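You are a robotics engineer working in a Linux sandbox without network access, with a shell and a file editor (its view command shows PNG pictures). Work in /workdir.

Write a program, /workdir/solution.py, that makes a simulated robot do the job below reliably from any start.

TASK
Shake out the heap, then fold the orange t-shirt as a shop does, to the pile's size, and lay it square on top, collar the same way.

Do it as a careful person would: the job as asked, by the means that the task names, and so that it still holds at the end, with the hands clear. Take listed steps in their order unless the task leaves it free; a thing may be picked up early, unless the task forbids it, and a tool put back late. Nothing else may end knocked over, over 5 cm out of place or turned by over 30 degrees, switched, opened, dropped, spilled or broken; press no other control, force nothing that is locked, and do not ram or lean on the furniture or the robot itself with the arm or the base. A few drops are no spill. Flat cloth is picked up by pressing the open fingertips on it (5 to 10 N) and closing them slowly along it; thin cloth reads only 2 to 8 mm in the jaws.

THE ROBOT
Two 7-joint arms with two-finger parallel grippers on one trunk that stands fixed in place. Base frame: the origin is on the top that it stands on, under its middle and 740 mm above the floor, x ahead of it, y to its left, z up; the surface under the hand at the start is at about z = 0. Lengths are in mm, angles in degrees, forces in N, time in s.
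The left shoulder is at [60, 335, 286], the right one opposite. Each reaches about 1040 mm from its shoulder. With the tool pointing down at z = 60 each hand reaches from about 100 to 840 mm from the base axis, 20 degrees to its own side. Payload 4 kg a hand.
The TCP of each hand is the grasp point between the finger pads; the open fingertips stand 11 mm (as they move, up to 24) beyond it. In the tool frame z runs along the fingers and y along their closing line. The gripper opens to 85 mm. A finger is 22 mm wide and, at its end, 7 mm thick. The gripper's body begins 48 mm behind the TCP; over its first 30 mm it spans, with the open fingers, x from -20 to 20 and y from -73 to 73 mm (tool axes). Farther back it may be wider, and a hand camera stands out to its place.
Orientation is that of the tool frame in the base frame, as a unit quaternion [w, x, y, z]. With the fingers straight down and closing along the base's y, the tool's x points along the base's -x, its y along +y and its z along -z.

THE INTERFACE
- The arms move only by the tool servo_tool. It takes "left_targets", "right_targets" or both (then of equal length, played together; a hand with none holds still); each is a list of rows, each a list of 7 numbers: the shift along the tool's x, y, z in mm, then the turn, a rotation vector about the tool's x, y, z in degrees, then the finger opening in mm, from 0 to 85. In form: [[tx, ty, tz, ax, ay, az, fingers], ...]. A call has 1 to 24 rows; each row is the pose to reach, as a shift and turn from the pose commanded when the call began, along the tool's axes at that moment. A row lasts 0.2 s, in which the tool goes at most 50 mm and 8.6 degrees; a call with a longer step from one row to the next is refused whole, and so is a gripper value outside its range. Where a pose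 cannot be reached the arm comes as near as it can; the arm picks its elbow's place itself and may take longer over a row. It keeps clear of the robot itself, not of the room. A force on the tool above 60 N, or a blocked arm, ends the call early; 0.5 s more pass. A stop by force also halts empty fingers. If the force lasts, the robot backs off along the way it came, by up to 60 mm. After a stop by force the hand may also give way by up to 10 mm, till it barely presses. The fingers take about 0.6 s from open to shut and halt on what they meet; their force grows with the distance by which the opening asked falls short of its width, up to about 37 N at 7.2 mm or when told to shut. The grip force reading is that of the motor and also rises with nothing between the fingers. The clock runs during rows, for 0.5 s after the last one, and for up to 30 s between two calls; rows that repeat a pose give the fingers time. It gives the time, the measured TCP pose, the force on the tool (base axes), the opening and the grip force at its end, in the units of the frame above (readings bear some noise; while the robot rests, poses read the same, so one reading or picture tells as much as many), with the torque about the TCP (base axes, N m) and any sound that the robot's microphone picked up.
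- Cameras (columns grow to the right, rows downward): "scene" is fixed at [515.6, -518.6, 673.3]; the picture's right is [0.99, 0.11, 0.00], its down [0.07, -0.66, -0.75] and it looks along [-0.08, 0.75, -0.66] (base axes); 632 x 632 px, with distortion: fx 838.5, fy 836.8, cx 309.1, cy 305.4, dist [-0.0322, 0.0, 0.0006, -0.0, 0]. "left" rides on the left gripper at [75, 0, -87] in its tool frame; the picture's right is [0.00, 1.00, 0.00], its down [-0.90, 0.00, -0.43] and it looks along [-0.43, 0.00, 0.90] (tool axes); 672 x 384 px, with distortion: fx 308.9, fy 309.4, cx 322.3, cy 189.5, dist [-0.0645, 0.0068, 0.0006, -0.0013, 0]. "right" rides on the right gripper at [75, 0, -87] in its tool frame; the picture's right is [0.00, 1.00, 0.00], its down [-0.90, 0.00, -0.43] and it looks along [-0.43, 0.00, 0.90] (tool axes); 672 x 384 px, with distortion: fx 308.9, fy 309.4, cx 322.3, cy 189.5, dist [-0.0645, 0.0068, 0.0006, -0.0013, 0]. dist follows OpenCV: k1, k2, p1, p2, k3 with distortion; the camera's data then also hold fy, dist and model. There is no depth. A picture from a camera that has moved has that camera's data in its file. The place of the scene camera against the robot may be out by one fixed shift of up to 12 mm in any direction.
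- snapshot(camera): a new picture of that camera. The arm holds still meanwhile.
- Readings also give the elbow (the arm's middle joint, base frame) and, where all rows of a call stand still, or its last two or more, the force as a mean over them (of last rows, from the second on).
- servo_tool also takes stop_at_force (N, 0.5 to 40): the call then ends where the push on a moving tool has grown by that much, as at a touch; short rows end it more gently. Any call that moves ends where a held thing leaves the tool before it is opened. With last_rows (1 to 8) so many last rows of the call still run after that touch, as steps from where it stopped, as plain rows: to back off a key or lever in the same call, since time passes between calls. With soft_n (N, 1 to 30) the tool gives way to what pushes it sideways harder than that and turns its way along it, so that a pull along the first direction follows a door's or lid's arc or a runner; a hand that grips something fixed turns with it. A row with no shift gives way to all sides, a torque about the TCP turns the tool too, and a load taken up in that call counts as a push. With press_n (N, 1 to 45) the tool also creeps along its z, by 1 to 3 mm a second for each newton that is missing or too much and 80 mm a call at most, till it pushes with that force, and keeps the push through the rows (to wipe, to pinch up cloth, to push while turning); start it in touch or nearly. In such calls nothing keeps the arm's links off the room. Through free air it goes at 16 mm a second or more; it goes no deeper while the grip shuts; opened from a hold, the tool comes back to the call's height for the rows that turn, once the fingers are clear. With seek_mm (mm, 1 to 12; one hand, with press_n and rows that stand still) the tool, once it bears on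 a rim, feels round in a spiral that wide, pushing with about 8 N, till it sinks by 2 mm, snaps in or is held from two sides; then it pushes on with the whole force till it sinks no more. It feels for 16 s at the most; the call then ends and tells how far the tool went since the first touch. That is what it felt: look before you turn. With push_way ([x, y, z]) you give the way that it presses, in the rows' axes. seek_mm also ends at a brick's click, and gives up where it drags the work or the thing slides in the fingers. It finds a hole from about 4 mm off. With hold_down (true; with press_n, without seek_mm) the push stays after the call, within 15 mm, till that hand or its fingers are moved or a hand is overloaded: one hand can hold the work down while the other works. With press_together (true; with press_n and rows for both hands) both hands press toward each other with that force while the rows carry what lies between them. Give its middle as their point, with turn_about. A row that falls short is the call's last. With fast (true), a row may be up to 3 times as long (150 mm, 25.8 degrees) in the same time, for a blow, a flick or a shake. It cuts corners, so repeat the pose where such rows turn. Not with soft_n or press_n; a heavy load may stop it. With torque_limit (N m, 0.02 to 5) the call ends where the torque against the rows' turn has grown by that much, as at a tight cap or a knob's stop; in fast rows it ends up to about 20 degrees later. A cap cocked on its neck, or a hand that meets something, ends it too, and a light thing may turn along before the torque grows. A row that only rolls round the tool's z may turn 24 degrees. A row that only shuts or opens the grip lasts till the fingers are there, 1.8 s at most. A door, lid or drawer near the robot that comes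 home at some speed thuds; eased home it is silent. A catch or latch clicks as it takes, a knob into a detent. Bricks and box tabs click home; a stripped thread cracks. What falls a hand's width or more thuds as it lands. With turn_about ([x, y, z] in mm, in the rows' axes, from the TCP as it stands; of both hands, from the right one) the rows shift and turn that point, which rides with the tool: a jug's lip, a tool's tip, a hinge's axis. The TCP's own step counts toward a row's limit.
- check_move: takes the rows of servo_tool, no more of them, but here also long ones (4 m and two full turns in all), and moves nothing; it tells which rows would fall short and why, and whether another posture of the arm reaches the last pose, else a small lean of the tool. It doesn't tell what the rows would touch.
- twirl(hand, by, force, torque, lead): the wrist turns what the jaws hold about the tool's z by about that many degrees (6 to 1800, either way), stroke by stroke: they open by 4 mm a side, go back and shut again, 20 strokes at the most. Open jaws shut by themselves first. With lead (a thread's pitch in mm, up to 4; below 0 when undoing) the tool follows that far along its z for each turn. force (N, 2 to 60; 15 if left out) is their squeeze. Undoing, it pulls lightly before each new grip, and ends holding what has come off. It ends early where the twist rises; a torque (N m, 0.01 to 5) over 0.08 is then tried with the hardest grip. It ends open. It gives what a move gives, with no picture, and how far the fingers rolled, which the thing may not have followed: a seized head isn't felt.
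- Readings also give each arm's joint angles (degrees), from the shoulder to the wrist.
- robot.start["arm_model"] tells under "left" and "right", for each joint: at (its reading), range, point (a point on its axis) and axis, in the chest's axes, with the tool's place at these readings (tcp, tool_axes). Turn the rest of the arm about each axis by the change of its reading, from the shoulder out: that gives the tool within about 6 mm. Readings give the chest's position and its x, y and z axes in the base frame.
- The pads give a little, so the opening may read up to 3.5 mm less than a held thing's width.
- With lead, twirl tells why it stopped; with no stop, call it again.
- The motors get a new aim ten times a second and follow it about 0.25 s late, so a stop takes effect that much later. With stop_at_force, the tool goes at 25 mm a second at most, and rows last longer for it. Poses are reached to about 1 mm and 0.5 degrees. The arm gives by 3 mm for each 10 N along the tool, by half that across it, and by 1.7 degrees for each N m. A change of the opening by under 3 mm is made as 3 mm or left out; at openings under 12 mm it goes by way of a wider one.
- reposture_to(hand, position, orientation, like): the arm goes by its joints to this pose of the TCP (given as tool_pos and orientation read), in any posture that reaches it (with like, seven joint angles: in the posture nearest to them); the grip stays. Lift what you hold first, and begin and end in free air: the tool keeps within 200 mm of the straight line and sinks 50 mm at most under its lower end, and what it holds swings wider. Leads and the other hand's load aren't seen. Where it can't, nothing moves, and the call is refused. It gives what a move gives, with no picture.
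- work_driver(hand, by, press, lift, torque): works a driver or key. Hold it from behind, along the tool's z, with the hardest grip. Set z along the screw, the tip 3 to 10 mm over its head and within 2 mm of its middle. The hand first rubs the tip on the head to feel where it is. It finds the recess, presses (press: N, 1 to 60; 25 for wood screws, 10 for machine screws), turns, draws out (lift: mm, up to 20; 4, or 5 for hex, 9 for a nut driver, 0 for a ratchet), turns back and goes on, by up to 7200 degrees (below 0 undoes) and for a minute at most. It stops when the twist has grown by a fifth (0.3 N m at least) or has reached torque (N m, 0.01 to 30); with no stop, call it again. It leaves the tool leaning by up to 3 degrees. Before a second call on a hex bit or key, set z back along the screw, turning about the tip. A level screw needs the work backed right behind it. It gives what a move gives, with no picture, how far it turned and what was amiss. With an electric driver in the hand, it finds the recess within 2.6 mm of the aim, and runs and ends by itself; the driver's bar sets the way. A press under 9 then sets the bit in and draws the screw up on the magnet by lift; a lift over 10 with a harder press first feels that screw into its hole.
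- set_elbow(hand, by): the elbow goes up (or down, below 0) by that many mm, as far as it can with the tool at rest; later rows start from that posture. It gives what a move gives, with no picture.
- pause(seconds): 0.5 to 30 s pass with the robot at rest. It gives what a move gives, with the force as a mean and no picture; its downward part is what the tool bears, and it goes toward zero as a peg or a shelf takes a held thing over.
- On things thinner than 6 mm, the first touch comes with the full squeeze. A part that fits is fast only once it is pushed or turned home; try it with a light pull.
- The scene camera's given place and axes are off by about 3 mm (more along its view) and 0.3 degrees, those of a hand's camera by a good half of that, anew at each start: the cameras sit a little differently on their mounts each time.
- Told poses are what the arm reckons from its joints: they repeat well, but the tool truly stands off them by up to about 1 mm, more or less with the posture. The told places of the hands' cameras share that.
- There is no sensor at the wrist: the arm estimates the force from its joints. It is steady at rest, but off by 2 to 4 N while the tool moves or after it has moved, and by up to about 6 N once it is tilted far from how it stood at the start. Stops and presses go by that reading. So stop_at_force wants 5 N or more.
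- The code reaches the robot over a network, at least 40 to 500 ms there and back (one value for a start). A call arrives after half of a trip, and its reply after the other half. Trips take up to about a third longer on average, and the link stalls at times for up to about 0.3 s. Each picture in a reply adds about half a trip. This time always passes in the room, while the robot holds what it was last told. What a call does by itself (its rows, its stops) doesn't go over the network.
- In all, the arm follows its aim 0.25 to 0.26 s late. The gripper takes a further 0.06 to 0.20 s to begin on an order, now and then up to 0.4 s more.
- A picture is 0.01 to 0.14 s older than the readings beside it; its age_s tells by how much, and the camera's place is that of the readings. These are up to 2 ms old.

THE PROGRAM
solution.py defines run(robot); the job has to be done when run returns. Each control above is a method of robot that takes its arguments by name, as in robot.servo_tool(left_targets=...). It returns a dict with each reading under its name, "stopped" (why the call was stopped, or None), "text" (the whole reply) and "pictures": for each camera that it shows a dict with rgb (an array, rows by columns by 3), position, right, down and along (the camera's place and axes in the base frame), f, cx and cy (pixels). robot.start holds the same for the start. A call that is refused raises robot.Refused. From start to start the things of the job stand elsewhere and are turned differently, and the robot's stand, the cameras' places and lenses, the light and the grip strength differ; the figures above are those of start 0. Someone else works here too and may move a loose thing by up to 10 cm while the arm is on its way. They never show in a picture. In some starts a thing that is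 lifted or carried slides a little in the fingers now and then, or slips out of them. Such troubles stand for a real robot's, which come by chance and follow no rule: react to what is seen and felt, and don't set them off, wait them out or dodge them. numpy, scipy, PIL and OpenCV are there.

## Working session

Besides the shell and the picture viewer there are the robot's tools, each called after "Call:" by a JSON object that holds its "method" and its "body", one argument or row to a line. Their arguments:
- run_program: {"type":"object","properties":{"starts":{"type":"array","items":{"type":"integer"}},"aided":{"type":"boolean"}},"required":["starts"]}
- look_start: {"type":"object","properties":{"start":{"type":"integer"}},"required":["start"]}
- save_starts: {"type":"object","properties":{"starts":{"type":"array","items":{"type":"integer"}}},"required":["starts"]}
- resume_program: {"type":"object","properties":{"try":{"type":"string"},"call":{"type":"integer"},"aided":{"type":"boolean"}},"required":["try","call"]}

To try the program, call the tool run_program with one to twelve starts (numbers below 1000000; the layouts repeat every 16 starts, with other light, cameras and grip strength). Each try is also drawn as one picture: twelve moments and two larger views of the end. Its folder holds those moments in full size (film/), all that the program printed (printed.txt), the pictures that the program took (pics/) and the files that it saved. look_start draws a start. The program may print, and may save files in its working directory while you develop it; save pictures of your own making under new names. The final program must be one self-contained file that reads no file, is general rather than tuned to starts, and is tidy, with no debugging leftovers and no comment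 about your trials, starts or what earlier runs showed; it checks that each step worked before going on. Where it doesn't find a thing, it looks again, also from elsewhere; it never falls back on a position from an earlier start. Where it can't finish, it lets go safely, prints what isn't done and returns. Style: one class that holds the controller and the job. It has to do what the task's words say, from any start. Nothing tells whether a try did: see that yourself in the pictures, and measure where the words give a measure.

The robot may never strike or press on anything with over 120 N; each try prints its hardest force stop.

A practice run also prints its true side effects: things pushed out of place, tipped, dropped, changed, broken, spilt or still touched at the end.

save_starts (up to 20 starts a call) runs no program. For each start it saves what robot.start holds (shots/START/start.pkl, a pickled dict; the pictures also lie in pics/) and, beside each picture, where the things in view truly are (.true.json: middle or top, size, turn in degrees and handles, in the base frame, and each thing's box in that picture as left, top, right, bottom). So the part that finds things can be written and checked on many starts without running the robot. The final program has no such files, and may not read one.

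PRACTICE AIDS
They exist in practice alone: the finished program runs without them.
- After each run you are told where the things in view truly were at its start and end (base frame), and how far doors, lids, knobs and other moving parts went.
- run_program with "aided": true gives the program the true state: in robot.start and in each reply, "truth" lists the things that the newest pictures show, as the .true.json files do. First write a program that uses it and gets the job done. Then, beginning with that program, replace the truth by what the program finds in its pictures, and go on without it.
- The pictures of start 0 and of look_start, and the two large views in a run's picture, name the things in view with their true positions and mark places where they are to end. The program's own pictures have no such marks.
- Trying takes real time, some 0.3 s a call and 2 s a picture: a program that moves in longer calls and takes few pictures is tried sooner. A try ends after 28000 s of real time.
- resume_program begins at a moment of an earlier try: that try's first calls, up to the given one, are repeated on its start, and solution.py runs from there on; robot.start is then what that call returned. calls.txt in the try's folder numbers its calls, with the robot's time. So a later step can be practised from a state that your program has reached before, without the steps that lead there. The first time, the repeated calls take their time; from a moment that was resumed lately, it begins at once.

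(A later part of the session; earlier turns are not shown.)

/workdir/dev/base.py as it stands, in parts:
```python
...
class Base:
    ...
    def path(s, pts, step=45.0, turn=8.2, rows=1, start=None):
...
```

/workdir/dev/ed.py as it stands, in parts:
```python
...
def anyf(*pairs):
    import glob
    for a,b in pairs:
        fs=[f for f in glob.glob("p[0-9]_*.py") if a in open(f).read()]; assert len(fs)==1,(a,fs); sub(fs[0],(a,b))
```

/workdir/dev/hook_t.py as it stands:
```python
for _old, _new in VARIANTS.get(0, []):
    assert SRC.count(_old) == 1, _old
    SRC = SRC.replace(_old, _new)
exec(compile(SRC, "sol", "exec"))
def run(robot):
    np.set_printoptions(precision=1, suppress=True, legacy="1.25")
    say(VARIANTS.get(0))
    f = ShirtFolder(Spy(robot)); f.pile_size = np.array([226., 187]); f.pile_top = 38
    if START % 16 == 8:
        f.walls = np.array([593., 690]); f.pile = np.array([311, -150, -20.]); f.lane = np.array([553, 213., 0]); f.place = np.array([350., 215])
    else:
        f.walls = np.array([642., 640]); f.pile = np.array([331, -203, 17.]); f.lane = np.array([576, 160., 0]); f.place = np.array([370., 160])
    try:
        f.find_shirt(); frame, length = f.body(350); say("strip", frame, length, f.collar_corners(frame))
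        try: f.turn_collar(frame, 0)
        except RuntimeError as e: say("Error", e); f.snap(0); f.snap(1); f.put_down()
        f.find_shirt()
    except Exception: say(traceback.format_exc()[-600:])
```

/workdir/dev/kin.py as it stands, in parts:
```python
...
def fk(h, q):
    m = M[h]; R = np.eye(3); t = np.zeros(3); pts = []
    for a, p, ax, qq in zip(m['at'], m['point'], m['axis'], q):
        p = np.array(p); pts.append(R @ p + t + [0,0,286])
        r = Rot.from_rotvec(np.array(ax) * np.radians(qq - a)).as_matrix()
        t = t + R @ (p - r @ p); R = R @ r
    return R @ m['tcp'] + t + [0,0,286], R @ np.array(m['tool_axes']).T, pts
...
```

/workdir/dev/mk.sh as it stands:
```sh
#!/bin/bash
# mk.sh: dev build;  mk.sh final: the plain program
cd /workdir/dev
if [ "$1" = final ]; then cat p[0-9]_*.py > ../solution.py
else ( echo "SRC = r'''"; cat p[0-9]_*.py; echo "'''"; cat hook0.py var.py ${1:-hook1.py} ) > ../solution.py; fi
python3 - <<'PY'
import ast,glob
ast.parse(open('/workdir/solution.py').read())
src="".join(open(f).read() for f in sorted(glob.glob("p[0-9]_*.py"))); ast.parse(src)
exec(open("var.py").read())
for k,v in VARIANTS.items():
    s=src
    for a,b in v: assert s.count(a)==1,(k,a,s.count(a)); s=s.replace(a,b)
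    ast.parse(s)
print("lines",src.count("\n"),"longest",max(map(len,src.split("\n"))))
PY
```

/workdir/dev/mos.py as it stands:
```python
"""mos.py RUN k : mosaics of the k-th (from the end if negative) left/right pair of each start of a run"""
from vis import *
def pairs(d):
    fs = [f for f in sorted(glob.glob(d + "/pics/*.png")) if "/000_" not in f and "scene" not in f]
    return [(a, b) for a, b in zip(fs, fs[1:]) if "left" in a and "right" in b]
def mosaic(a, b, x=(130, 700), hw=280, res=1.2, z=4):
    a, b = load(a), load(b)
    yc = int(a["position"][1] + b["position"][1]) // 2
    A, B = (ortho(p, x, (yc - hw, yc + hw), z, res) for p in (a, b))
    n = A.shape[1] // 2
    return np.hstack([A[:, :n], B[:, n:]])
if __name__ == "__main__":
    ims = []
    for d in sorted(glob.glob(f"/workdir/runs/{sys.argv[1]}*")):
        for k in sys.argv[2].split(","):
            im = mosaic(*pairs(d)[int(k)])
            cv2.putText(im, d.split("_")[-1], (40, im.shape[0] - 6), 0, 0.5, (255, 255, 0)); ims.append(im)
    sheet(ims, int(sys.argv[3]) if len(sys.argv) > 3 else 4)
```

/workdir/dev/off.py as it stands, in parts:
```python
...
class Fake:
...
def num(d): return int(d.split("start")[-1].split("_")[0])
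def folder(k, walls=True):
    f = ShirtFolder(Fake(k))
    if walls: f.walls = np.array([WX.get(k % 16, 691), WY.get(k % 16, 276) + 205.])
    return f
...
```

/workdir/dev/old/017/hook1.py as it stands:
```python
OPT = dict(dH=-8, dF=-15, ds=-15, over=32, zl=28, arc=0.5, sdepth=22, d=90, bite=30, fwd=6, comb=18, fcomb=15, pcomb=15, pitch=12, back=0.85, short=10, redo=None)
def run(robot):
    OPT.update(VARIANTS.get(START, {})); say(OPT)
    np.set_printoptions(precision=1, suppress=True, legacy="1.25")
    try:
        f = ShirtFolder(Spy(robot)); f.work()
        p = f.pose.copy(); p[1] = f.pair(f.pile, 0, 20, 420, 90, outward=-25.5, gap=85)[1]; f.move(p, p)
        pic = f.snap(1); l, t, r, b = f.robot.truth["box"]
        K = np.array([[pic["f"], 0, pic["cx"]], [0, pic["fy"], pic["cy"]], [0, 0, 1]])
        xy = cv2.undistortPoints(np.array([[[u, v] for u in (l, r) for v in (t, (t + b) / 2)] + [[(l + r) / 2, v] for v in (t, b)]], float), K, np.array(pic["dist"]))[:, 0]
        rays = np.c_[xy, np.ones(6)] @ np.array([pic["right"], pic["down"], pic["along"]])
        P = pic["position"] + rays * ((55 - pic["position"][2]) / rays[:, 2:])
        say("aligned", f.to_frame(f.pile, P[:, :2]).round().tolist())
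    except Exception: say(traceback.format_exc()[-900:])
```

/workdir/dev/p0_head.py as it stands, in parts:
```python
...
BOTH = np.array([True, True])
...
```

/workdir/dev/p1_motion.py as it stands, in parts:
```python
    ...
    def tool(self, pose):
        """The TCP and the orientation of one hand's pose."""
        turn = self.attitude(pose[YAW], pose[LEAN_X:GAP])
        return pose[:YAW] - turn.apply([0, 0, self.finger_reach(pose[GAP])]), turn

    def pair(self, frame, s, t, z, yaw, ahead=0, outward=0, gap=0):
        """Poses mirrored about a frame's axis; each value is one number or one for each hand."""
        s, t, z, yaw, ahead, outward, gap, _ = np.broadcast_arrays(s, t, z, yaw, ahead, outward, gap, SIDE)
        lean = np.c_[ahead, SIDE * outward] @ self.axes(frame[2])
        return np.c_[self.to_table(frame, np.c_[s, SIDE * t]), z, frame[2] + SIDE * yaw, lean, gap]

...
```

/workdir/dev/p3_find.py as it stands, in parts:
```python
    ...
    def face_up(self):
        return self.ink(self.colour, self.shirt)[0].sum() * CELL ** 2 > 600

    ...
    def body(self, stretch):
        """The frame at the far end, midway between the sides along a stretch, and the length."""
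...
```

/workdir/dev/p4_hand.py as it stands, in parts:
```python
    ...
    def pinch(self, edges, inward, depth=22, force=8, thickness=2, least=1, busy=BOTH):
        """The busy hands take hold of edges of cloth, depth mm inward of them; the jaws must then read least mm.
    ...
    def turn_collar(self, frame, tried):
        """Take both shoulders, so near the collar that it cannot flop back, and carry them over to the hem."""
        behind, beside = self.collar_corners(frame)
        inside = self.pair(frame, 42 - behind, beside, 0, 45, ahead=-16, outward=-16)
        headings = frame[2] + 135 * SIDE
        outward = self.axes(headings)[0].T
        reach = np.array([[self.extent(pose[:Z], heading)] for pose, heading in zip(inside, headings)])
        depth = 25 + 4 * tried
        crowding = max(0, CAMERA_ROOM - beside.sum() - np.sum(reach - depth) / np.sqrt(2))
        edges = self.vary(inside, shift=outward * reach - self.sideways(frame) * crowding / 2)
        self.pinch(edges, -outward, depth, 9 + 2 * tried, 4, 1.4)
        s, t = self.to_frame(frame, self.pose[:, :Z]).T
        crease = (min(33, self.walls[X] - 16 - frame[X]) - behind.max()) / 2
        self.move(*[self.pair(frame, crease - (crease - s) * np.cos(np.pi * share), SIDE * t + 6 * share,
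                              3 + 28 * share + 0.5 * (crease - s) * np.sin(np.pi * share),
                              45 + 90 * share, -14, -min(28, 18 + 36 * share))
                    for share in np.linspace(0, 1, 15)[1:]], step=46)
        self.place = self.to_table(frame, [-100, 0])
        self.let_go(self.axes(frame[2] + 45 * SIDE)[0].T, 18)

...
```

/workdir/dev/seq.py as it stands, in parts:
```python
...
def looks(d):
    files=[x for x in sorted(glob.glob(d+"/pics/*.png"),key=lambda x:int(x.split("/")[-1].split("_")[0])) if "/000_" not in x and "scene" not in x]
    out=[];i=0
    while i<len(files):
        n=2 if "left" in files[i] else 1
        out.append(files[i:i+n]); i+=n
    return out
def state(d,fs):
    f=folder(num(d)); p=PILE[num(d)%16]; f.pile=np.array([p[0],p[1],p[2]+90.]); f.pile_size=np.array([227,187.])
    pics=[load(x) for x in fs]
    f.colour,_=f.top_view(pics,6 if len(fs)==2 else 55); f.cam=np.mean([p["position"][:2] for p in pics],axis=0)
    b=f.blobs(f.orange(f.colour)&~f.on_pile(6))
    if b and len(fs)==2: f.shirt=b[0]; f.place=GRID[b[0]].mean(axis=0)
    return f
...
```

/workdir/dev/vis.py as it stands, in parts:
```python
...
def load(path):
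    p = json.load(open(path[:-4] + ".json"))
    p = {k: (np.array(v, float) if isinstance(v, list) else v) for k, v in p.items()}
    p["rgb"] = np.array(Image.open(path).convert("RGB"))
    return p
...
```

```bash
cd /workdir/dev; cat hook0.py hook1.py; cat ed.py; ls /workdir/runs | tail -30; cat /workdir/runs/040*/log.txt | tail -60
```

```text
import os, sys, time, json, traceback
_log = open("log.txt", "w")
def say(*a): print(*a, file=_log, flush=True)
START = int(os.getcwd().split("start")[-1].split("_")[0])
def things(r, name): return [o for o in r.get("truth") or [] if o["name"] == name]
class Spy:
    def __init__(s, robot):
        s.r = robot; s.start = robot.start; s.Refused = robot.Refused; s.t0 = time.time(); s.n = 0; s.truth = None
    def __getattr__(s, name):
        def call(**kw):
            l = getattr(s.r, name)(**kw); s.n += 1
            who = "/".join(f.name for f in traceback.extract_stack()[-7:-1] if f.name not in ("move", "play", "command", "run", "<listcomp>", "<module>", "work"))
            if name == "snapshot":
                t = things(l, "orange t-shirt")
                if t:
                    s.truth = t[0]
                    if kw["camera"] == "right": say("   truth", {k: np.round(v).astype(int).tolist() if k != "lies_open" else v for k, v in t[0].items() if k not in ("name", "box")})
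                say(f"#{s.n} snap {kw['camera']} {who.split('/snap')[0].split('/')[-1]}")
            elif name == "check_move": say(l)
            else:
                I = lambda v: ",".join(str(int(round(x))) for x in v)
                say(f"#{s.n} [{time.time()-s.t0:.0f}s t={l['clock']}] {name[:5]} {who} n={len(kw.get('left_targets', []))}", *[f"| {I(l[h+'_tool_pos'])} F{I(l[h+'_ft_force'])} w{l[h+'_width']} E{I(l[h+'_elbow'])} J{I(l[h+'_joint angles'])}" for h in ("left", "right")], "STOP " + l["stopped"] if l["stopped"] else "", *[f"STOP {k}: {v}" for k, v in l.items() if "reach" in k or "sound" in k])
            return l
        return call
for _old, _new in VARIANTS.get(START, []):
    assert SRC.count(_old) == 1, _old
    SRC = SRC.replace(_old, _new)
exec(compile(SRC, "sol", "exec"))
class Dev(ShirtFolder):
    def survey(s):
        super().survey(); say("survey", s.walls, s.pile, s.pile_size, s.pile_top, s.lane)
    def spread(s):
        say("hem", *s.find_hem(), s.face_up(), s.shirt.sum() * 4, s.stage); super().spread()
    def spread_by_tip(s, *a):
        say("tip", a); super().spread_by_tip(*a)
    def tucks(s, *a):
        r = super().tucks(*a); say("sleeves", *r); return r
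    def fold_sides(s):
        say("open", *s.body(200), round(100 * s.cover()))
        try: super().fold_sides()
        finally:
            (frame, length), width = s.body(350), 0
            say("strip", frame, length, width, [s.edges(frame, -x).round().tolist() for x in (20, 100, 200, 300, 360)])
    def outermost(s, frame, *a):
        r = super().outermost(frame, *a); say("flap", r, s.edges(frame, r)); return r
    def box(s, frame):
        middle, size = super().box(frame)
        if sys._getframe(1).f_code.co_name == "stack": say("packet", np.array([*s.to_table(frame, middle), frame[2]]), size, middle, s.print_frame(s.colour, s.shirt))
        return middle, size
    def printed(s, picture, z):
        cloth, mark = super().printed(picture, z); g = sys._getframe(1)
        if g.f_code.co_name == "lies_square" and mark is not None:
            say("final", np.max(np.abs(s.to_frame(s.pile, GRID[cloth])) - s.pile_size / 2), s.to_frame(s.pile, mark[:2]) - s.print_due, s.wrap(mark[2] - s.pile[2]))
        return cloth, mark
    def lies_square(s):
        r = super().lies_square(); say("DONE" if r else "Not square"); return r
    def put_down(s):
        e = sys.exc_info()[1]
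        say("Interrupted:" if sys._getframe(1).f_code.co_name == "attempt" else "Starting over:", e)
        if isinstance(e, ValueError): say(traceback.format_exc()[-700:])
        super().put_down()
def run(robot):
    say(VARIANTS.get(START))
    np.set_printoptions(precision=1, suppress=True, legacy="1.25")
    try: Dev(Spy(robot)).work()
    except Exception: say(traceback.format_exc()[-900:])
def sub(fn,*pairs):
    s=open(fn).read()
    for a,b in pairs:
        assert s.count(a)==1,(fn,a,s.count(a))
        s=s.replace(a,b)
    open(fn,'w').write(s)
def anyf(*pairs):
    import glob
    for a,b in pairs:
        fs=[f for f in glob.glob("p[0-9]_*.py") if a in open(f).read()]; assert len(fs)==1,(a,fs); sub(fs[0],(a,b))
033_start640
033_start641
033_start642
033_start643
033_start644
033_start645
033_start646
033_start647
033_start648
033_start649
033_start650
033_start651
034_start648
035_start648
036_start648
037_start648
038_start648
039_start652
039_start653
039_start654
039_start655
039_start656
039_start657
039_start658
039_start664
039_start665
039_start666
039_start680
039_start696
040_start666
None
#1 [2s t=185.7] servo find_shirt/look/hover n=3 | 420,312,461 F-1,-1,2 w84.8 E113,338,703 J-3,7,4,71,-11,102,95 | 420,8,461 F0,2,0 w85.2 E219,-266,670 J24,24,-28,50,5,100,42 
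#2 snap left look
   truth {'centre': [342, 185, 8], 'corners': [[175, 253, 10], [140, 104, 2], [576, 110, 13], [563, 266, 2]], 'top_z': 34, 'own_corners': [[528, 197, 5], [552, 156, 6], [260, 240, 19], [231, 149, 13]], 'lies_open': 0.51, 'neck': [142, 158, 2]}
#3 snap right look
strip [569.6 188.1   0.9] 431.3810639711734 [[430.1 427.1]
 [ 23.1  61.7]]
#4 [10s t=190.5] servo turn_collar/pinch n=6 | 171,238,89 F3,-2,3 w34.8 E281,465,618 J-30,38,-18,141,-23,41,170 | 177,98,90 F-1,3,-1 w35.2 E268,-195,625 J34,37,-37,119,3,18,70 
#5 [22s t=192.6] servo turn_collar/pinch n=5 | 171,237,25 F3,-1,6 w35.2 E333,535,532 J-36,55,-26,141,-10,25,158 | 177,98,28 F-1,2,4 w35.2 E294,-151,586 J39,45,-31,121,6,7,70 
#6 [58s t=195.0] servo turn_collar/pinch n=7 | 175,234,26 F0,-2,4 w2.4 E312,582,510 J-44,58,-32,141,-1,23,153 | 182,103,29 F1,4,1 w4.8 E282,-146,592 J41,44,-29,124,6,0,70 STOP stopped in row 6 (left hand): the arm was blocked (upper arm on something outside); the commanded pose is now the measured one
Error stopped in row 6 (left hand): the arm was blocked (upper arm on something outside); the commanded pose is now the measured one
#7 snap left _run_code
   truth {'centre': [339, 183, 8], 'corners': [[137, 213, 7], [145, 122, 15], [576, 111, 13], [563, 267, 2]], 'top_z': 32, 'own_corners': [[527, 197, 5], [552, 156, 6], [255, 235, 18], [225, 146, 13]], 'lies_open': 0.5, 'neck': [141, 158, 5]}
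#8 snap right _run_code
#9 [97s t=197.0] servo put_down n=1 | 175,234,26 F0,-2,3 w2.4 E312,582,510 J-44,58,-32,141,-2,23,153 | 182,103,29 F1,4,1 w4.8 E282,-146,592 J41,44,-29,124,6,0,70 
#10 [128s t=199.3] servo put_down n=4 | 174,233,75 F1,-1,2 w30.4 E271,565,564 J-47,49,-38,141,-5,33,150 | 181,102,78 F0,2,-2 w29.6 E260,-182,625 J38,37,-33,122,5,10,68 
#11 [132s t=202.3] servo find_shirt/look/hover n=7 | 420,335,461 F0,-2,0 w85.2 E113,393,699 J-45,12,-47,70,-1,102,88 | 422,33,459 F-1,2,-1 w85.2 E232,-247,661 J28,27,-28,46,7,102,40 
#12 [137s t=205.5] repos find_shirt/look/hover/ease_arms n=0 | 420,336,460 F-1,1,1 w85.2 E116,344,703 J-9,8,1,71,-10,103,98 | 422,33,459 F-1,1,-1 w85.2 E232,-247,661 J28,27,-28,46,7,102,40 
#13 snap left look
   truth {'centre': [340, 184, 8], 'corners': [[132, 210, 2], [141, 108, 2], [576, 111, 13], [563, 267, 2]], 'top_z': 32, 'own_corners': [[527, 197, 5], [552, 156, 6], [257, 237, 18], [227, 148, 13]], 'lies_open': 0.5, 'neck': [139, 159, 2]}
#14 snap right look
```

```bash
cd /workdir/dev; cat kin.py; cat t_turn.py; cat off.py; cat t_states.py
```

```text
import pickle, numpy as np
from scipy.spatial.transform import Rotation as Rot
from scipy.optimize import least_squares
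from base import ori
M = pickle.load(open('/workdir/shots/0/start.pkl','rb'))['arm_model']
def fk(h, q):
    m = M[h]; R = np.eye(3); t = np.zeros(3); pts = []
    for a, p, ax, qq in zip(m['at'], m['point'], m['axis'], q):
        p = np.array(p); pts.append(R @ p + t + [0,0,286])
        r = Rot.from_rotvec(np.array(ax) * np.radians(qq - a)).as_matrix()
        t = t + R @ (p - r @ p); R = R @ r
    return R @ m['tcp'] + t + [0,0,286], R @ np.array(m['tool_axes']).T, pts
def ik(h, p, r, q0=None):
    q0 = np.array(M[h]['at']) if q0 is None else q0
    def f(q):
        P, R, pts = fk(h, q)
        return np.r_[P - p, 300 * Rot.from_matrix(R @ r.as_matrix().T).as_rotvec(), 0.002 * (q - q0)[:6], 0.003*(710-pts[3][2])]
    rg = np.array(M[h]['range']).T.copy(); rg[:, 6] = [-400, 400]
    s = least_squares(f, q0, bounds=rg)
    return s.x, np.linalg.norm(s.fun[:6])
if __name__ == "__main__":
    for h, p, o in [('left',[300,150,500],(0,0)),('left',[300,150,600],(0,0)),('left',[400,250,550],(0,0)),('left',[400,250,650],(0,30)),('right',[400,-250,550],(0,0)),('right',[611,-141,10],(0,0)),('right',[611,-141,10],(90,0)),('right',[611,-141,10],(-90,0)),('left',[532,48,10],(0,0)),('left',[532,48,10],(90,0)),
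        ('left',[100,100,10],(0,0)),('right',[100,-100,10],(0,0)),('left',[0,100,10],(0,0)),('right',[0,-100,10],(0,0)),('right',[270,-400,50],(0,0)),('left',[350,-400,50],(0,0)),('left',[450,-300,50],(0,0)),('right',[500,350,10],(0,0)),('right',[400,450,10],(0,0)),('left',[400,550,10],(0,0))]:
        q, e = ik(h, np.array(p, float), ori(*o)); print(h, p, o, q.round(), round(e, 1))
from seq import *
np.set_printoptions(precision=0,suppress=True,linewidth=200)
for d in sys.argv[1:]:
    d=glob.glob(f"/workdir/runs/{d}")[0]
    L=looks(d); S=[state(d,fs) for fs in L[-6:]]
    f=[f for f,fs in zip(S,L[-6:]) if len(fs)==2 and f.shirt.any() and not f.face_up()][-1]
    fr,ln=f.body(350); print(d,fr,ln)
    f.pose=f.pair(np.array([420,fr[1],0]),0,150,450,90,outward=-10,gap=85)
    def play(path,**k):
        print("--")
        for p in (path if not k.get("fast") else path[-1:]): print(p[0],p[1])
        f.pose=path[-1]
    f.play=play; f.holding=lambda *a: BOTH
    f.turn_collar(fr,0)
"""offline access to the class"""
import pickle, glob, sys
from vis import load, sheet
from mos import pairs
src = "".join(open(f"/workdir/dev/{f}").read() for f in sorted(x.split("/")[-1] for x in glob.glob("/workdir/dev/p[0-9]_*.py")))
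exec(compile(src, "sol", "exec"))
class Fake:
    Refused = ValueError
    def __init__(s, k): s.start = pickle.load(open(f"/workdir/shots/{k % 16}/start.pkl", "rb"))
WX = {8: 591, 10: 641, 2: 741, 7: 741, 11: 741, 13: 741}
WY = {6: 226, 11: 226, 12: 226, 2: 326, 10: 426, 13: 426, 8: 476, 9: 476, 7: 526}
PILE = [(269,-360,-57),(360,-370,-71),(346,-325,-81),(427,-438,-86),(298,-408,-95),(435,-417,-105),(288,-421,-65),(319,-172,-100),(310,-152,-110),(396,-211,-121),(331,-203,-73),(463,-404,-95),(342,-460,-100),(433,-255,-55),(368,-376,-105),(384,-376,-118)]
def num(d): return int(d.split("start")[-1].split("_")[0])
def folder(k, walls=True):
    f = ShirtFolder(Fake(k))
    if walls: f.walls = np.array([WX.get(k % 16, 691), WY.get(k % 16, 276) + 205.])
    return f
def show(colour, marks=(), x=(60, 760), y=(-320, 320), label="", zoom=1.5, masks=()):
    im = np.clip(np.exp(colour) * [105, 92, 80], 0, 255).astype(np.uint8)
    im = cv2.resize(im, None, fx=zoom, fy=zoom, interpolation=cv2.INTER_CUBIC)
    px = lambda p: (int(round(((p[1] + 800) / CELL + .5) * zoom - .5)), int(round((p[0] / CELL + .5) * zoom - .5)))
    for m, c in masks:
        cs, _ = cv2.findContours(cv2.resize(m.astype(np.uint8), None, fx=zoom, fy=zoom, interpolation=cv2.INTER_NEAREST), cv2.RETR_LIST, cv2.CHAIN_APPROX_NONE)
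        cv2.drawContours(im, cs, -1, c, 1)
    for m in marks:
        m = np.asarray(m)
        if m.ndim == 1: cv2.circle(im, px(m), 3, (0, 255, 255), -1)
        else: cv2.polylines(im, [np.array([px(p) for p in m])], len(m) > 2, (0, 255, 0), 1)
    a, b = px((x[0], y[0])), px((x[1], y[1]))
    im = np.ascontiguousarray(im[max(a[1], 0):b[1], max(a[0], 0):b[0]][::-1, ::-1])
    cv2.putText(im, label, (4, im.shape[0] - 6), 0, 0.45, (255, 255, 0))
    return im
from seq import *
from multiprocessing import Pool
def get(d):
    out=[]
    try:
        for k,fs in enumerate(looks(d)):
            if len(fs)==2 and k>2:
                f=state(d,fs)
                if f.shirt.any() and f.cover()>0.42:
                    m=f.place; im=show(f.colour,x=(m[0]-270,m[0]+270),y=(m[1]-270,m[1]+270),zoom=1)
                    out.append((d[-12:],num(d),k,np.packbits(f.shirt),m,im,bool(f.face_up())))
    except Exception as e: print(d,e)
    return out
ds=[d for r in ("018","019","024","025","026","027","031","032","033","039") for d in sorted(glob.glob(f"/workdir/runs/{r}*"),key=num)]
with Pool(2) as p: D=sum(p.map(get,ds,1),[])
pickle.dump(D,open("/tmp/states.pkl","wb")); print(len(D))
```

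```bash
cd /workdir/dev; python3 -c "
import pickle,numpy as np
M = pickle.load(open('/workdir/shots/0/start.pkl','rb'))['arm_model']['left']
print(M['range']); print(np.round(M['point'])); print(np.round(M['axis'],2)); print(M['at'])
"; for d in /workdir/runs/039* /workdir/runs/038*; do echo $d; grep "turn_collar/pinch" $d/log.txt | head -3 | awk -F'|' '{print $2}'; done
```

```text
[[-175.0, 175.0], [-126.0, 126.0], [-175.0, 175.0], [2.0, 145.0], [-175.0, 175.0], [-117.0, 117.0], [-175.0, 175.0]]
[[  60.  330. -128.]
 [  60.  335.    0.]
 [ 127.  346.  199.]
 [ 191.  345.  400.]
 [ 352.  214.  374.]
 [ 435.  150.  360.]
 [ 435.  150.  193.]]
[[ 0.    0.   -1.  ]
 [-0.06  1.    0.  ]
 [ 0.32  0.02  0.95]
 [ 0.57  0.79 -0.21]
 [ 0.79 -0.6  -0.13]
 [ 0.61  0.79  0.  ]
 [ 0.   -0.   -1.  ]]
[-3.37, 18.82, -40.79, 83.13, 12.28, 82.55, 142.51]
/workdir/runs/039_start652
/workdir/runs/039_start653
/workdir/runs/039_start654
/workdir/runs/039_start655
/workdir/runs/039_start656
/workdir/runs/039_start657
/workdir/runs/039_start658
/workdir/runs/039_start664
/workdir/runs/039_start665
/workdir/runs/039_start666
/workdir/runs/039_start680
/workdir/runs/039_start696
/workdir/runs/038_start648grep: /workdir/runs/039_start652/log.txt: No such file or directory
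grep: /workdir/runs/039_start653/log.txt: No such file or directory
grep: /workdir/runs/039_start654/log.txt: No such file or directory
grep: /workdir/runs/039_start655/log.txt: No such file or directory
grep: /workdir/runs/039_start656/log.txt: No such file or directory
grep: /workdir/runs/039_start657/log.txt: No such file or directory
grep: /workdir/runs/039_start658/log.txt: No such file or directory
grep: /workdir/runs/039_start664/log.txt: No such file or directory
grep: /workdir/runs/039_start665/log.txt: No such file or directory
grep: /workdir/runs/039_start666/log.txt: No such file or directory
grep: /workdir/runs/039_start680/log.txt: No such file or directory
grep: /workdir/runs/039_start696/log.txt: No such file or directory
```

```bash
cd /workdir/dev; timeout 500 python3 t_turn.py 039_start666 | head -30
```

```text
/workdir/runs/039_start666 [582. 168.   0.] 434.3762035292561
--
[178. 218.  71.  45. -25. -32.  35.] [177. 110.  69. -45. -12.  20.  35.]
--
[178. 218.  45.  45. -25. -32.  35.] [177. 110.  43. -45. -12.  20.  35.]
[178. 218.  20.  45. -25. -32.  35.] [177. 110.  18. -45. -12.  20.  35.]
[178. 218.  12.  45. -25. -32.  35.] [177. 110.  10. -45. -12.  20.  35.]
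[178. 218.   8.  45. -25. -32.  35.] [177. 110.   6. -45. -12.  20.  35.]
[178. 218.   6.  45. -25. -32.  35.] [177. 110.   4. -45. -12.  20.  35.]
--
[178. 218.   3.  45. -25. -32.  35.] [177. 110.   1. -45. -12.  20.  35.]
[180. 216.   3.  45. -24. -33.  30.] [179. 111.   1. -45. -12.  20.  30.]
[182. 214.   3.  45. -24. -34.  24.] [181. 113.   1. -45. -11.  21.  24.]
[184. 213.   3.  45. -23. -35.  18.] [182. 115.   1. -45. -10.  22.  18.]
[186. 211.   3.  45. -22. -38.  13.] [184. 117.   1. -45.  -8.  24.  13.]
[191. 206.   4.  45. -22. -38.   0.] [189. 122.   3. -45.  -8.  24.   0.]
[191. 206.   4.  45. -22. -38.   0.] [189. 122.   3. -45.  -8.  24.   0.]
--
[191. 206.  16.  45. -22. -38.   0.] [189. 122.  15. -45.  -8.  24.   0.]
--
[193. 206.  19.  48. -23. -32.   0.] [191. 122.  19. -47. -10.  23.   0.]
[194. 206.  23.  50. -23. -27.   0.] [192. 122.  23. -49. -12.  22.   0.]
[196. 206.  26.  52. -22. -21.   0.] [194. 122.  27. -51. -14.  20.   0.]
[203. 207.  37.  55. -20. -22.   0.] [201. 121.  38. -54. -14.  22.   0.]
[210. 207.  48.  58. -19. -23.   0.] [208. 121.  49. -57. -14.  23.   0.]
[221. 207.  58.  62. -16. -24.   0.] [220. 121.  59. -61. -14.  24.   0.]
[233. 208.  69.  65. -14. -26.   0.] [231. 121.  69. -64. -14.  26.   0.]
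[263. 208.  86.  71. -14. -28.   0.] [262. 121.  87. -70. -14.  28.   0.]
[299. 209.  99.  78. -14. -28.   0.] [299. 121. 100. -77. -14.  28.   0.]
[339. 210. 108.  84. -14. -28.   0.] [339. 121. 109. -83. -14.  28.   0.]
```

```bash
cd /workdir/runs; for d in 03[12]* 03[4-7]*; do [ -f $d/log.txt ] && { echo $d; grep "turn_collar/pinch" $d/log.txt | head -3 | awk -F'|' '{print $2}'; }; done | head -120; cat 039_start666/calls.txt | sed -n 76,86p | cut -c1-200
```

```text
031_start232
 175,303,91 F-1,0,2 w35.0 E250,439,645 J-28,31,-3,140,-17,46,173 
 174,302,30 F-2,1,13 w35.3 E293,524,578 J-39,46,-17,140,-7,30,162 
 184,292,30 F-4,2,12 w4.9 E263,578,559 J-50,50,-29,141,3,27,153 
031_start248
031_start264
031_start280
 166,280,90 F-2,0,1 w35.6 E254,469,633 J-34,35,-15,141,-15,43,166 
 167,280,28 F-1,2,10 w35.6 E300,547,555 J-41,51,-25,141,0,28,152 
 177,271,28 F-2,3,8 w4.4 E266,605,528 J-52,55,-31,141,4,26,153 
031_start296
031_start312
 185,302,90 F-3,-2,0 w35.1 E225,462,650 J-37,30,-14,141,-15,42,170 
 185,301,27 F-1,-3,6 w35.6 E274,545,578 J-44,46,-24,142,0,26,156 
 196,291,28 F-1,-1,11 w4.3 E251,592,555 J-53,51,-31,141,5,25,153 
031_start328
 184,276,89 F0,0,0 w35.3 E243,472,637 J-36,34,-18,141,-17,41,169 
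 184,277,26 F0,0,7 w35.7 E292,551,558 J-42,50,-26,141,-3,25,156 
 195,267,27 F-1,1,7 w4.9 E272,594,535 J-50,54,-33,141,3,24,152 
031_start344
031_start360
 170,307,91 F-2,0,0 w35.1 E246,470,636 J-36,34,-8,139,-14,46,169 
 170,308,28 F0,0,8 w35.6 E283,555,563 J-44,49,-20,139,-2,32,156 
 179,296,28 F-3,0,5 w3.5 E253,595,550 J-53,52,-29,140,5,28,151 
031_start376
 160,279,97 F-1,1,2 w34.8 E248,353,662 J-5,27,-6,140,-11,45,143 
 161,279,32 F-1,2,3 w34.8 E333,363,605 J-6,41,-6,142,-13,30,146 
 172,271,28 F-3,4,11 w3.6 E332,421,594 J-17,43,-12,142,-14,28,154 
031_start392
031_start408
 167,326,92 F0,0,-2 w35.5 E251,461,637 J-33,33,0,138,-15,49,170 
 168,326,30 F1,2,9 w35.9 E280,546,572 J-43,47,-14,138,-6,35,159 
 177,316,29 F-2,3,7 w2.7 E251,586,559 J-52,50,-24,138,2,32,152 
032_start424
 172,302,90 F1,-1,-1 w35.6 E236,481,637 J-39,34,-16,140,-12,44,166 
 172,302,28 F1,1,6 w35.6 E280,558,563 J-45,49,-23,140,2,29,153 
 182,291,28 F-2,1,10 w4.1 E261,590,549 J-51,52,-29,140,4,27,153 
032_start440
 186,294,90 F0,0,1 w35.2 E227,469,646 J-38,31,-18,140,-13,41,167 
 186,294,27 F0,-2,8 w36.1 E278,549,572 J-44,48,-26,141,2,26,153 
 196,285,28 F-3,4,9 w4.8 E253,595,549 J-53,52,-32,141,5,25,153 
032_start456
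 167,300,89 F1,-1,5 w35.1 E247,502,622 J-41,37,-15,138,-11,46,166 
 167,299,28 F3,0,15 w35.9 E279,579,545 J-48,52,-24,138,2,33,154 
 178,289,29 F-1,0,10 w2.2 E256,599,544 J-53,53,-30,141,5,27,152 
032_start472
 176,305,90 F-1,-1,1 w35.3 E233,472,642 J-38,32,-12,140,-14,44,169 
 176,305,28 F0,-1,10 w35.7 E273,556,570 J-46,48,-23,141,0,28,155 
 186,295,29 F-1,2,8 w4.5 E242,602,550 J-55,52,-30,141,4,26,153 
032_start520
 176,287,89 F-2,2,0 w34.8 E239,472,639 J-37,33,-14,142,-17,42,174 
 177,287,27 F0,0,10 w35.2 E287,554,560 J-44,50,-24,141,-3,27,160 
 187,276,29 F-5,0,8 w3.6 E266,596,539 J-51,54,-32,140,5,26,152 
032_start536
 175,292,89 F1,0,1 w35.3 E233,482,638 J-40,34,-16,141,-14,42,170 
 175,292,26 F2,1,9 w35.3 E278,563,561 J-46,50,-25,142,0,26,156 
 186,282,28 F-2,3,9 w4.0 E256,605,537 J-53,54,-32,141,6,26,153 
032_start552
 177,300,90 F1,0,0 w35.1 E242,444,648 J-31,31,-5,141,-18,44,175 
 177,300,28 F1,2,7 w35.5 E288,532,576 J-40,47,-18,141,-7,27,163 
 188,290,27 F0,2,6 w4.8 E257,589,553 J-52,51,-29,141,1,25,157 
032_start568
 176,310,92 F0,1,1 w35.1 E243,453,644 J-32,32,-5,139,-16,46,171 
 176,309,29 F0,4,8 w35.5 E283,539,575 J-42,47,-18,140,-4,30,159 
 186,299,29 F-2,3,9 w1.1 E248,591,557 J-53,50,-29,141,5,27,151 
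034_start648
 187,310,91 F0,-1,1 w35.2 E216,461,654 J-38,29,-14,141,-14,42,168 
 188,309,28 F-2,-2,8 w35.2 E270,543,582 J-44,46,-23,141,0,27,153 
 198,298,29 F-3,0,6 w4.0 E247,585,563 J-53,49,-30,141,4,25,152 
035_start648
 177,302,91 F-1,-2,2 w35.2 E230,466,646 J-37,31,-14,140,-13,43,167 
 177,302,28 F0,-2,8 w35.6 E278,547,573 J-44,47,-24,141,1,27,153 
 187,292,28 F-2,0,7 w4.0 E249,597,551 J-54,51,-31,141,5,26,152 
036_start648
 172,297,90 F1,0,2 w35.2 E239,473,639 J-37,33,-15,140,-12,44,166 
 173,297,27 F0,-2,6 w35.2 E285,551,564 J-44,49,-24,140,2,28,153 
 182,286,28 F-2,1,10 w4.4 E262,593,545 J-51,52,-30,141,4,27,152 
037_start648
76 183.3 s reposture_to
77 183.6 s snapshot
78 184.1 s snapshot
79 188.0 s servo_tool
80 189.9 s servo_tool
81 193.2 s servo_tool
82 194.2 s servo_tool
83 196.5 s servo_tool
84 199.5 s servo_tool
85 202.4 s reposture_to
86 202.7 s snapshot
```

```bash
cd /workdir/dev; cat seq.py; cat > t_strips.py <<'E'
from seq import *
from multiprocessing import Pool
def get(d):
    try:
        L=looks(d); S=[state(d,fs) for fs in L[-6:]]
        f=[f for f,fs in zip(S,L[-6:]) if len(fs)==2 and f.shirt.any() and not f.face_up()][-1]
        return (d[-12:],num(d),np.packbits(f.shirt),f.place)
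    except Exception as e: print(d,e)
ds=[d for r in ("033","039") for d in sorted(glob.glob(f"/workdir/runs/{r}*"),key=num)]
with Pool(2) as p: D=[x for x in p.map(get,ds,1) if x]
pickle.dump(D,open("/tmp/strips.pkl","wb")); print(len(D))
E
time python3 t_strips.py
```

```text
"""seq.py RUN starts [cols] [slice]: top views of every look of a plain run, with what the program makes of it"""
from off import *
import os
def looks(d):
    files=[x for x in sorted(glob.glob(d+"/pics/*.png"),key=lambda x:int(x.split("/")[-1].split("_")[0])) if "/000_" not in x and "scene" not in x]
    out=[];i=0
    while i<len(files):
        n=2 if "left" in files[i] else 1
        out.append(files[i:i+n]); i+=n
    return out
def state(d,fs):
    f=folder(num(d)); p=PILE[num(d)%16]; f.pile=np.array([p[0],p[1],p[2]+90.]); f.pile_size=np.array([227,187.])
    pics=[load(x) for x in fs]
    f.colour,_=f.top_view(pics,6 if len(fs)==2 else 55); f.cam=np.mean([p["position"][:2] for p in pics],axis=0)
    b=f.blobs(f.orange(f.colour)&~f.on_pile(6))
    if b and len(fs)==2: f.shirt=b[0]; f.place=GRID[b[0]].mean(axis=0)
    return f
if __name__=="__main__":
    ims=[]; sel=sys.argv[2].split(",")
    for d in sorted(glob.glob(f"/workdir/runs/{sys.argv[1]}*"),key=lambda d:(d.split("/")[-1][:3],num(d))):
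        if sel!=["all"] and str(num(d)) not in sel: continue
        L=list(enumerate(looks(d)))
        for k,fs in (eval(sys.argv[4]) if len(sys.argv)>4 else L[2:]):
            f=state(d,fs); Zm=float(os.environ.get("Z",1))
            if len(fs)==2:
                hem,half=f.find_hem(); m=f.place; marks=[] if hem is None else [f.to_table(hem,[[0,half],[0,-half]])]
                try: ln=f.body(200)[1]
                except Exception: ln=0
                lab=f"{num(d)}:{k} c{f.cover():.2f} L{ln:.0f}"+("" if hem is None else f" h{hem[2]:.0f}")+(" up" if f.face_up() else "")
                ims.append(show(f.colour,marks,x=(m[0]-270,m[0]+270),y=(m[1]-270,m[1]+270),zoom=Zm,label=lab))
            else:
                m=f.pile[:2]
                ims.append(show(f.colour,[f.to_table(f.pile,np.array([[1,1],[1,-1],[-1,-1],[-1,1]])*[114.5,94.5])],x=(m[0]-170,m[0]+170),y=(m[1]-170,m[1]+170),zoom=Zm*1.58,label=f"{num(d)}:{k}"))
    sheet(ims,int(sys.argv[3]) if len(sys.argv)>3 else 7)
/workdir/runs/033_start641 list index out of range
23
real	0m25.225s
user	0m43.935s
sys	0m2.956s
```

```bash
cd /workdir/dev; cat > t_elbow.py <<'E'
import off, pickle, sys
from off import *
from kin import fk, M
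from scipy.optimize import least_squares
np.set_printoptions(precision=0,suppress=True,linewidth=200)
D=pickle.load(open("/tmp/strips.pkl","rb"))
def elbow(f,pose):
    p,r=f.tool(pose)
    def res(q,j7):
        P,R,pts=fk("left",q)
        return np.r_[P-p,300*Rotation.from_matrix(R@r.as_matrix().T).as_rotvec(), q[2] if j7 is None else q[6]-j7]
    q=least_squares(res,[0,40,0,130,0,30,150],args=(None,)).x
    if q[6]>153:
        for j in np.linspace(q[6],153,6): q=least_squares(res,q,args=(j,)).x
    return fk("left",q)[2][3][1],q
V={"now":[],
 "th2":[("ahead=-16, outward=-16","ahead=-14, outward=-18"),("9 + 2 * tried, 4, 1.4","9 + 2 * tried, 2, 1.4")],
 "th0":[("ahead=-16, outward=-16","ahead=-12, outward=-20"),("9 + 2 * tried, 4, 1.4","9 + 2 * tried, 0, 1.4")],
 "th2b":[("9 + 2 * tried, 4, 1.4","9 + 2 * tried, 2, 1.4")],
}
C={}
for n,v in V.items():
    s=off.src
    for a,b in v: assert s.count(a)==1; s=s.replace(a,b)
    g={}; exec(s,g); C[n]=g["ShirtFolder"]
for name,k,bits,place in sorted(D,key=lambda x:x[1]%16):
    out=[]
    for n in V:
        f=C[n](Fake(k)); f.walls=folder(k).walls+[0,8]; f.place=place
        f.shirt=np.unpackbits(bits)[:f.shirt.size].reshape(f.shirt.shape).astype(bool)
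        fr,ln=f.body(350)
        f.pose=f.pair(np.array([420,fr[1],0]),0,150,450,90,outward=-10,gap=85); P=[]
        def play(path,**kk): P.append(path); f.pose=path[-1]
        f.play=play; f.holding=lambda *a: BOTH
        f.turn_collar(fr,0)
        e1,_=elbow(f,P[1][-1][0]); e2,q=elbow(f,P[2][-1][0]); e3=max(elbow(f,p[0])[0] for p in P[4][2:12:2])
        w=f.walls[1]-8
        out.append(f"{n} {P[2][-1][0][4:6]} room {w-e1:.0f} {w-e2:.0f} {w-e3:.0f}")
    print(k,k%16,P[2][-1][0][:2]," | ".join(out))
E
time python3 t_elbow.py
```

```text
Traceback (most recent call last):
  File "/workdir/dev/t_elbow.py", line 3, in <module>
    from kin import fk, M
  File "/workdir/dev/kin.py", line 4, in <module>
    from base import ori
ImportError: cannot import name 'ori' from 'base' (/workdir/dev/base.py)

real	0m1.561s
user	0m1.534s
sys	0m0.158s
```

```bash
cd /workdir/dev; sed -i '/from base import ori/d' kin.py; time python3 t_elbow.py
```

```text
640 0 [194.  55.] now [-20. -35.] room 172 54 204 | th2 [-17. -28.] room 122 116 204 | th0 [-17. -26.] room 122 144 204 | th2b [-12. -20.] room 213 195 204
656 0 [198.  66.] now [-21. -35.] room 124 47 198 | th2 [-18. -29.] room 105 99 198 | th0 [-18. -27.] room 86 124 198 | th2b [-14. -22.] room 207 166 198
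657 1 [202.  39.] now [-14. -28.] room 198 432 211 | th2 [-10. -22.] room 197 433 211 | th0 [-15. -23.] room 168 185 211 | th2b [-11. -20.] room 230 209 211
642 2 [199.  93.] now [-21. -34.] room 143 82 236 | th2 [-20. -30.] room 143 119 237 | th0 [-18. -25.] room 143 168 237 | th2b [-18. -24.] room 194 179 237
658 2 [191.  76.] now [-22. -36.] room 138 80 245 | th2 [-21. -32.] room 138 116 245 | th0 [-19. -26.] room 138 168 246 | th2b [-17. -23.] room 209 203 246
643 3 [205.  33.] now [-10. -24.] room 210 442 220 | th2 [-10. -22.] room 209 443 220 | th0 [-13. -21.] room 197 215 220 | th2b [-12. -20.] room 246 225 220
644 4 [197.  38.] now [-16. -30.] room 211 433 211 | th2 [-12. -24.] room 210 434 211 | th0 [-16. -24.] room 161 175 211 | th2b [-11. -20.] room 228 207 212
645 5 [191.  32.] now [-13. -25.] room 209 441 221 | th2 [-10. -22.] room 208 441 221 | th0 [-15. -21.] room 194 211 222 | th2b [-12. -20.] room 244 224 221
646 6 [192.  -8.] now [ -8. -24.] room 433 451 188 | th2 [-10. -22.] room 433 453 188 | th0 [-12. -20.] room 433 213 188 | th2b [-12. -20.] room 238 213 188
647 7 [240. 223.] now [-13. -31.] room 252 197 337 | th2 [-14. -28.] room 242 228 337 | th0 [-14. -24.] room 242 270 354 | th2b [-14. -24.] room 283 268 337
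648 8 [176. 277.] now [-20. -34.] room 125 87 221 | th2 [-21. -32.] room 128 102 221 | th0 [-23. -29.] room 121 135 236 | th2b [-23. -28.] room 152 138 221
664 8 [169. 252.] now [-27. -19.] room 320 260 254 | th2 [-27. -19.] room 319 259 254 | th0 [-27. -19.] room 318 258 241 | th2b [-27. -19.] room 319 259 241
680 8 [166. 254.] now [-28. -17.] room 316 280 249 | th2 [-28. -17.] room 315 279 249 | th0 [-28. -17.] room 314 279 249 | th2b [-28. -17.] room 315 279 249
696 8 [181. 270.] now [-20. -35.] room 127 82 220 | th2 [-21. -32.] room 127 106 231 | th0 [-22. -28.] room 128 146 231 | th2b [-22. -29.] room 143 132 231
649 9 [252. 237.] now [-11. -27.] room 224 168 284 | th2 [-12. -24.] room 213 200 284 | th0 [-13. -21.] room 213 234 308 | th2b [-12. -20.] room 258 242 308
665 9 [231. 226.] now [-15. -31.] room 199 145 285 | th2 [-15. -28.] room 189 173 285 | th0 [-16. -24.] room 189 216 285 | th2b [-16. -24.] room 230 216 285
650 10 [191. 188.] now [-23. -35.] room 112 98 270 | th2 [-23. -34.] room 112 106 270 | th0 [-24. -32.] room 112 127 270 | th2b [-24. -31.] room 150 138 270
666 10 [191. 206.] now [-22. -38.] room 104 55 250 | th2 [-23. -35.] room 104 84 250 | th0 [-23. -31.] room 104 120 252 | th2b [-23. -31.] room 135 120 252
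651 11 [204.  15.] now [ -8. -24.] room 180 419 179 | th2 [-10. -22.] room 178 420 179 | th0 [-12. -20.] room 177 196 179 | th2b [-12. -20.] room 218 195 179
652 12 [182. -10.] now [ -8. -24.] room 435 453 190 | th2 [-10. -22.] room 435 455 189 | th0 [-12. -20.] room 435 456 189 | th2b [-12. -20.] room 235 456 189
653 13 [214. 163.] now [-19. -37.] room 151 97 279 | th2 [-19. -33.] room 141 134 279 | th0 [-19. -29.] room 141 173 286 | th2b [-19. -29.] room 181 174 286
654 14 [199.  41.] now [-15. -28.] room 202 429 217 | th2 [-10. -22.] room 198 430 217 | th0 [-15. -21.] room 187 203 217 | th2b [-12. -20.] room 236 216 216
655 15 [198.  49.] now [-18. -32.] room 185 85 208 | th2 [-14. -25.] room 184 148 208 | th0 [-17. -25.] room 126 157 208 | th2b [-12. -20.] room 220 199 208
real	4m18.025s
user	4m17.179s
sys	0m0.357s
```

```bash
cd /workdir/dev; python3 - <<'E'
from ed import anyf
anyf(("self.pinch(edges, -outward, depth, 9 + 2 * tried, 4, 1.4)","self.pinch(edges, -outward, depth, 9 + 2 * tried, least=1.4)"),
("beside = s + 22 * min(tried, self.mishaps)","beside = np.clip(s + 22 * min(tried, self.mishaps), *stretch)"))
E
bash mk.sh hook_t.py
```

```text
lines 855 longest 115
```

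Call:
{"method": "resume_program", "body": {
  "try": "039_start666",
  "call": 78,
  "aided": true
}}

```text
start 666: the program ran to its end; ended at 215 s after 14 calls; force stops 0; side effects: none; picture: runs/041_start666/film.png
truly, at the start (base frame, mm): orange t-shirt middle [466.0, 149.0, 32.0], its own corners (two of the hem, then the upper outer ends) [[389.0, 168.0, 1.0], [461.0, 154.0, 1.0], [485.0, 40.0, 1.0], [436.0, 239.0, 1.0]], the middle of its top edge [540.0, 103.0, 5.0], 21% lying open; yellow plug middle [386.0, 426.0, 6.0], turned -179.0 degrees; folded orange t-shirt middle [331.0, -203.0, 31.0], turned -73.0 degrees; yellow lead middle [365.0, 508.0, 3.0]; yellow plug middle [344.0, 426.0, 6.0], turned -1.0 degrees; folded orange t-shirt middle [341.0, -192.0, 10.0], turned -76.0 degrees; blue plug middle [311.0, 426.0, 6.0], turned -179.0 degrees; blue lead middle [290.0, 508.0, 3.0]; blue plug middle [269.0, 426.0, 6.0], turned -1.0 degrees; black plug middle [236.0, 426.0, 6.0], turned -179.0 degrees; black lead middle [215.0, 508.0, 3.0]; black plug middle [194.0, 426.0, 6.0], turned -1.0 degrees; red plug middle [161.0, 426.0, 6.0], turned -179.0 degrees
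truly, at the end (base frame, mm): orange t-shirt middle [475.0, 183.0, 14.0], its own corners (two of the hem, then the upper outer ends) [[533.0, 197.0, 5.0], [559.0, 156.0, 6.0], [454.0, 214.0, 8.0], [520.0, 160.0, 19.0]], the middle of its top edge [593.0, 168.0, 2.0], 27% lying open
```

```bash
cd /workdir/dev; cat ../runs/041_start666/log.txt | cut -c1-250; Z=1.6 python3 seq.py 041 666 3 "L"
```

```text
None
#1 [2s t=185.7] servo find_shirt/look/hover n=3 | 419,312,461 F0,-1,1 w84.8 E113,338,703 J-3,7,4,71,-11,102,94 | 420,8,461 F0,3,-1 w85.2 E218,-267,671 J24,24,-28,51,5,100,42 
#2 snap left look
   truth {'centre': [342, 185, 8], 'corners': [[175, 253, 10], [140, 104, 2], [576, 110, 13], [563, 266, 2]], 'top_z': 34, 'own_corners': [[528, 197, 5], [552, 156, 6], [260, 240, 19], [231, 149, 13]], 'lies_open': 0.51, 'neck': [142, 158, 2]}
#3 snap right look
strip [569.6 188.3   1. ] 431.3766251540908 [[430.1 427.2]
 [ 23.5  61.3]]
#4 [10s t=191.0] servo turn_collar/pinch n=6 | 173,236,88 F3,-2,3 w34.8 E279,455,623 J-28,37,-19,141,-22,40,166 | 177,99,90 F-1,2,0 w35.2 E276,-191,619 J34,38,-37,116,4,22,70 
#5 [21s t=192.8] servo turn_collar/pinch n=5 | 173,236,25 F2,-2,7 w35.2 E334,527,537 J-35,54,-27,141,-8,24,153 | 178,99,28 F0,1,5 w35.6 E300,-151,582 J38,46,-32,118,6,12,70 
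#6 [42s t=195.4] servo turn_collar/pinch n=7 | 184,225,26 F-1,-3,11 w3.6 E331,537,533 J-36,54,-30,141,-9,22,154 | 189,110,29 F0,1,9 w3.2 E299,-151,582 J38,46,-31,118,7,10,70 
#7 [53s t=196.5] servo turn_collar/pinch n=1 | 186,225,35 F3,-1,1 w3.2 E324,534,543 J-37,53,-31,141,-9,24,153 | 189,110,37 F0,2,-3 w3.2 E296,-156,587 J38,45,-32,117,7,11,70 
#8 [115s t=203.4] servo turn_collar n=23 | 560,234,53 F-1,-2,1 w3.2 E340,428,584 J-18,45,-18,106,-38,28,84 | 560,106,53 F1,4,-1 w3.2 E368,-207,545 J23,52,-17,86,-15,21,28 
#9 [150s t=207.1] servo turn_collar/let_go n=7 | 578,256,117 F1,0,1 w26.4 E288,449,619 J-26,38,-24,109,-40,24,89 | 578,84,117 F0,4,-1 w26.0 E327,-222,593 J23,43,-15,93,-14,15,28 
#10 [155s t=209.9] servo find_shirt/look/hover n=6 | 469,338,462 F0,-2,0 w85.2 E164,391,689 J-28,17,-30,61,-2,104,89 | 470,34,462 F1,1,-1 w85.2 E257,-215,640 J32,33,-15,34,1,107,46 
#11 [158s t=212.2] repos find_shirt/look/hover/ease_arms n=0 | 470,339,460 F1,0,2 w85.2 E166,353,692 J-9,15,-1,62,-10,105,96 | 470,34,461 F1,2,-1 w85.2 E257,-214,639 J32,33,-15,34,1,107,46 
#12 [160s t=213.9] repos find_shirt/look/hover/ease_arms n=0 | 470,339,460 F1,0,2 w85.2 E166,353,692 J-9,15,-1,62,-10,105,96 | 469,34,461 F-1,2,-3 w85.2 E275,-228,633 J27,35,-32,34,12,107,42 
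#13 snap left look
   truth {'centre': [475, 183, 14], 'corners': [[375, 268, 26], [387, 84, 7], [590, 110, 14], [567, 270, 13]], 'top_z': 45, 'own_corners': [[533, 197, 5], [559, 156, 6], [454, 214, 8], [520, 160, 19]], 'lies_open': 0.27, 'neck': [593, 168, 2]}
#14 snap right look
```

View /tmp/v.png

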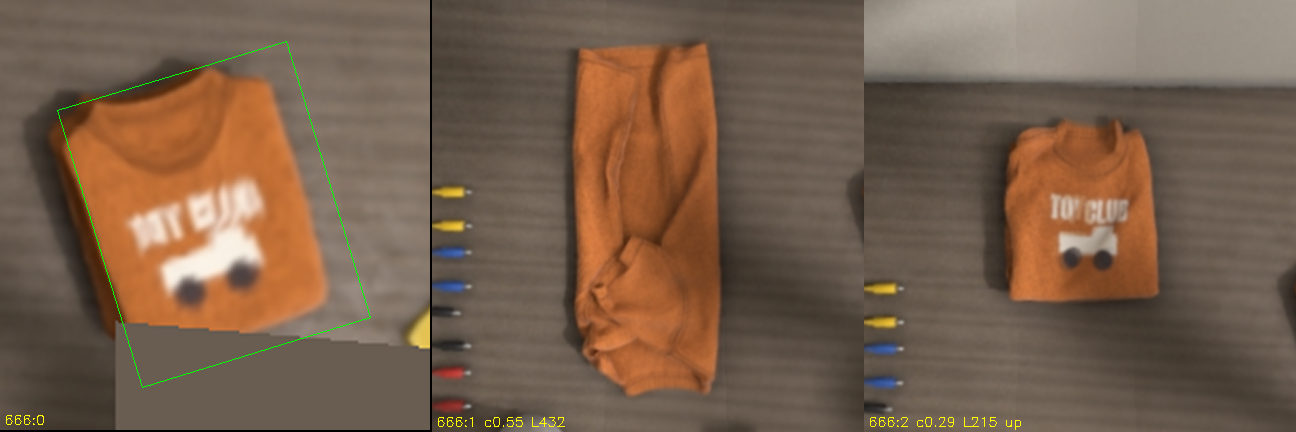

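```bash
cd /workdir/dev; Z=1.15 python3 seq.py 039 696,664,680 5 "L[-6:-1]"; tail -45 ../runs/039_start696/calls.txt | awk '{printf "%s:%s ", $1, $4}'
```

```text
64:servo_tool 65:servo_tool 66:servo_tool 67:servo_tool 68:servo_tool 69:servo_tool 70:snapshot 71:snapshot 72:servo_tool 73:servo_tool 74:servo_tool 75:servo_tool 76:servo_tool 77:servo_tool 78:servo_tool 79:snapshot 80:snapshot 81:servo_tool 82:servo_tool 83:servo_tool 84:servo_tool 85:servo_tool 86:servo_tool 87:servo_tool 88:reposture_to 89:reposture_to 90:snapshot 91:snapshot 92:servo_tool 93:snapshot 94:servo_tool 95:snapshot 96:snapshot 97:servo_tool 98:servo_tool 99:servo_tool 100:servo_tool 101:servo_tool 102:servo_tool 103:servo_tool 104:servo_tool 105:servo_tool 106:reposture_to 107:reposture_to 108:snapshot 
```

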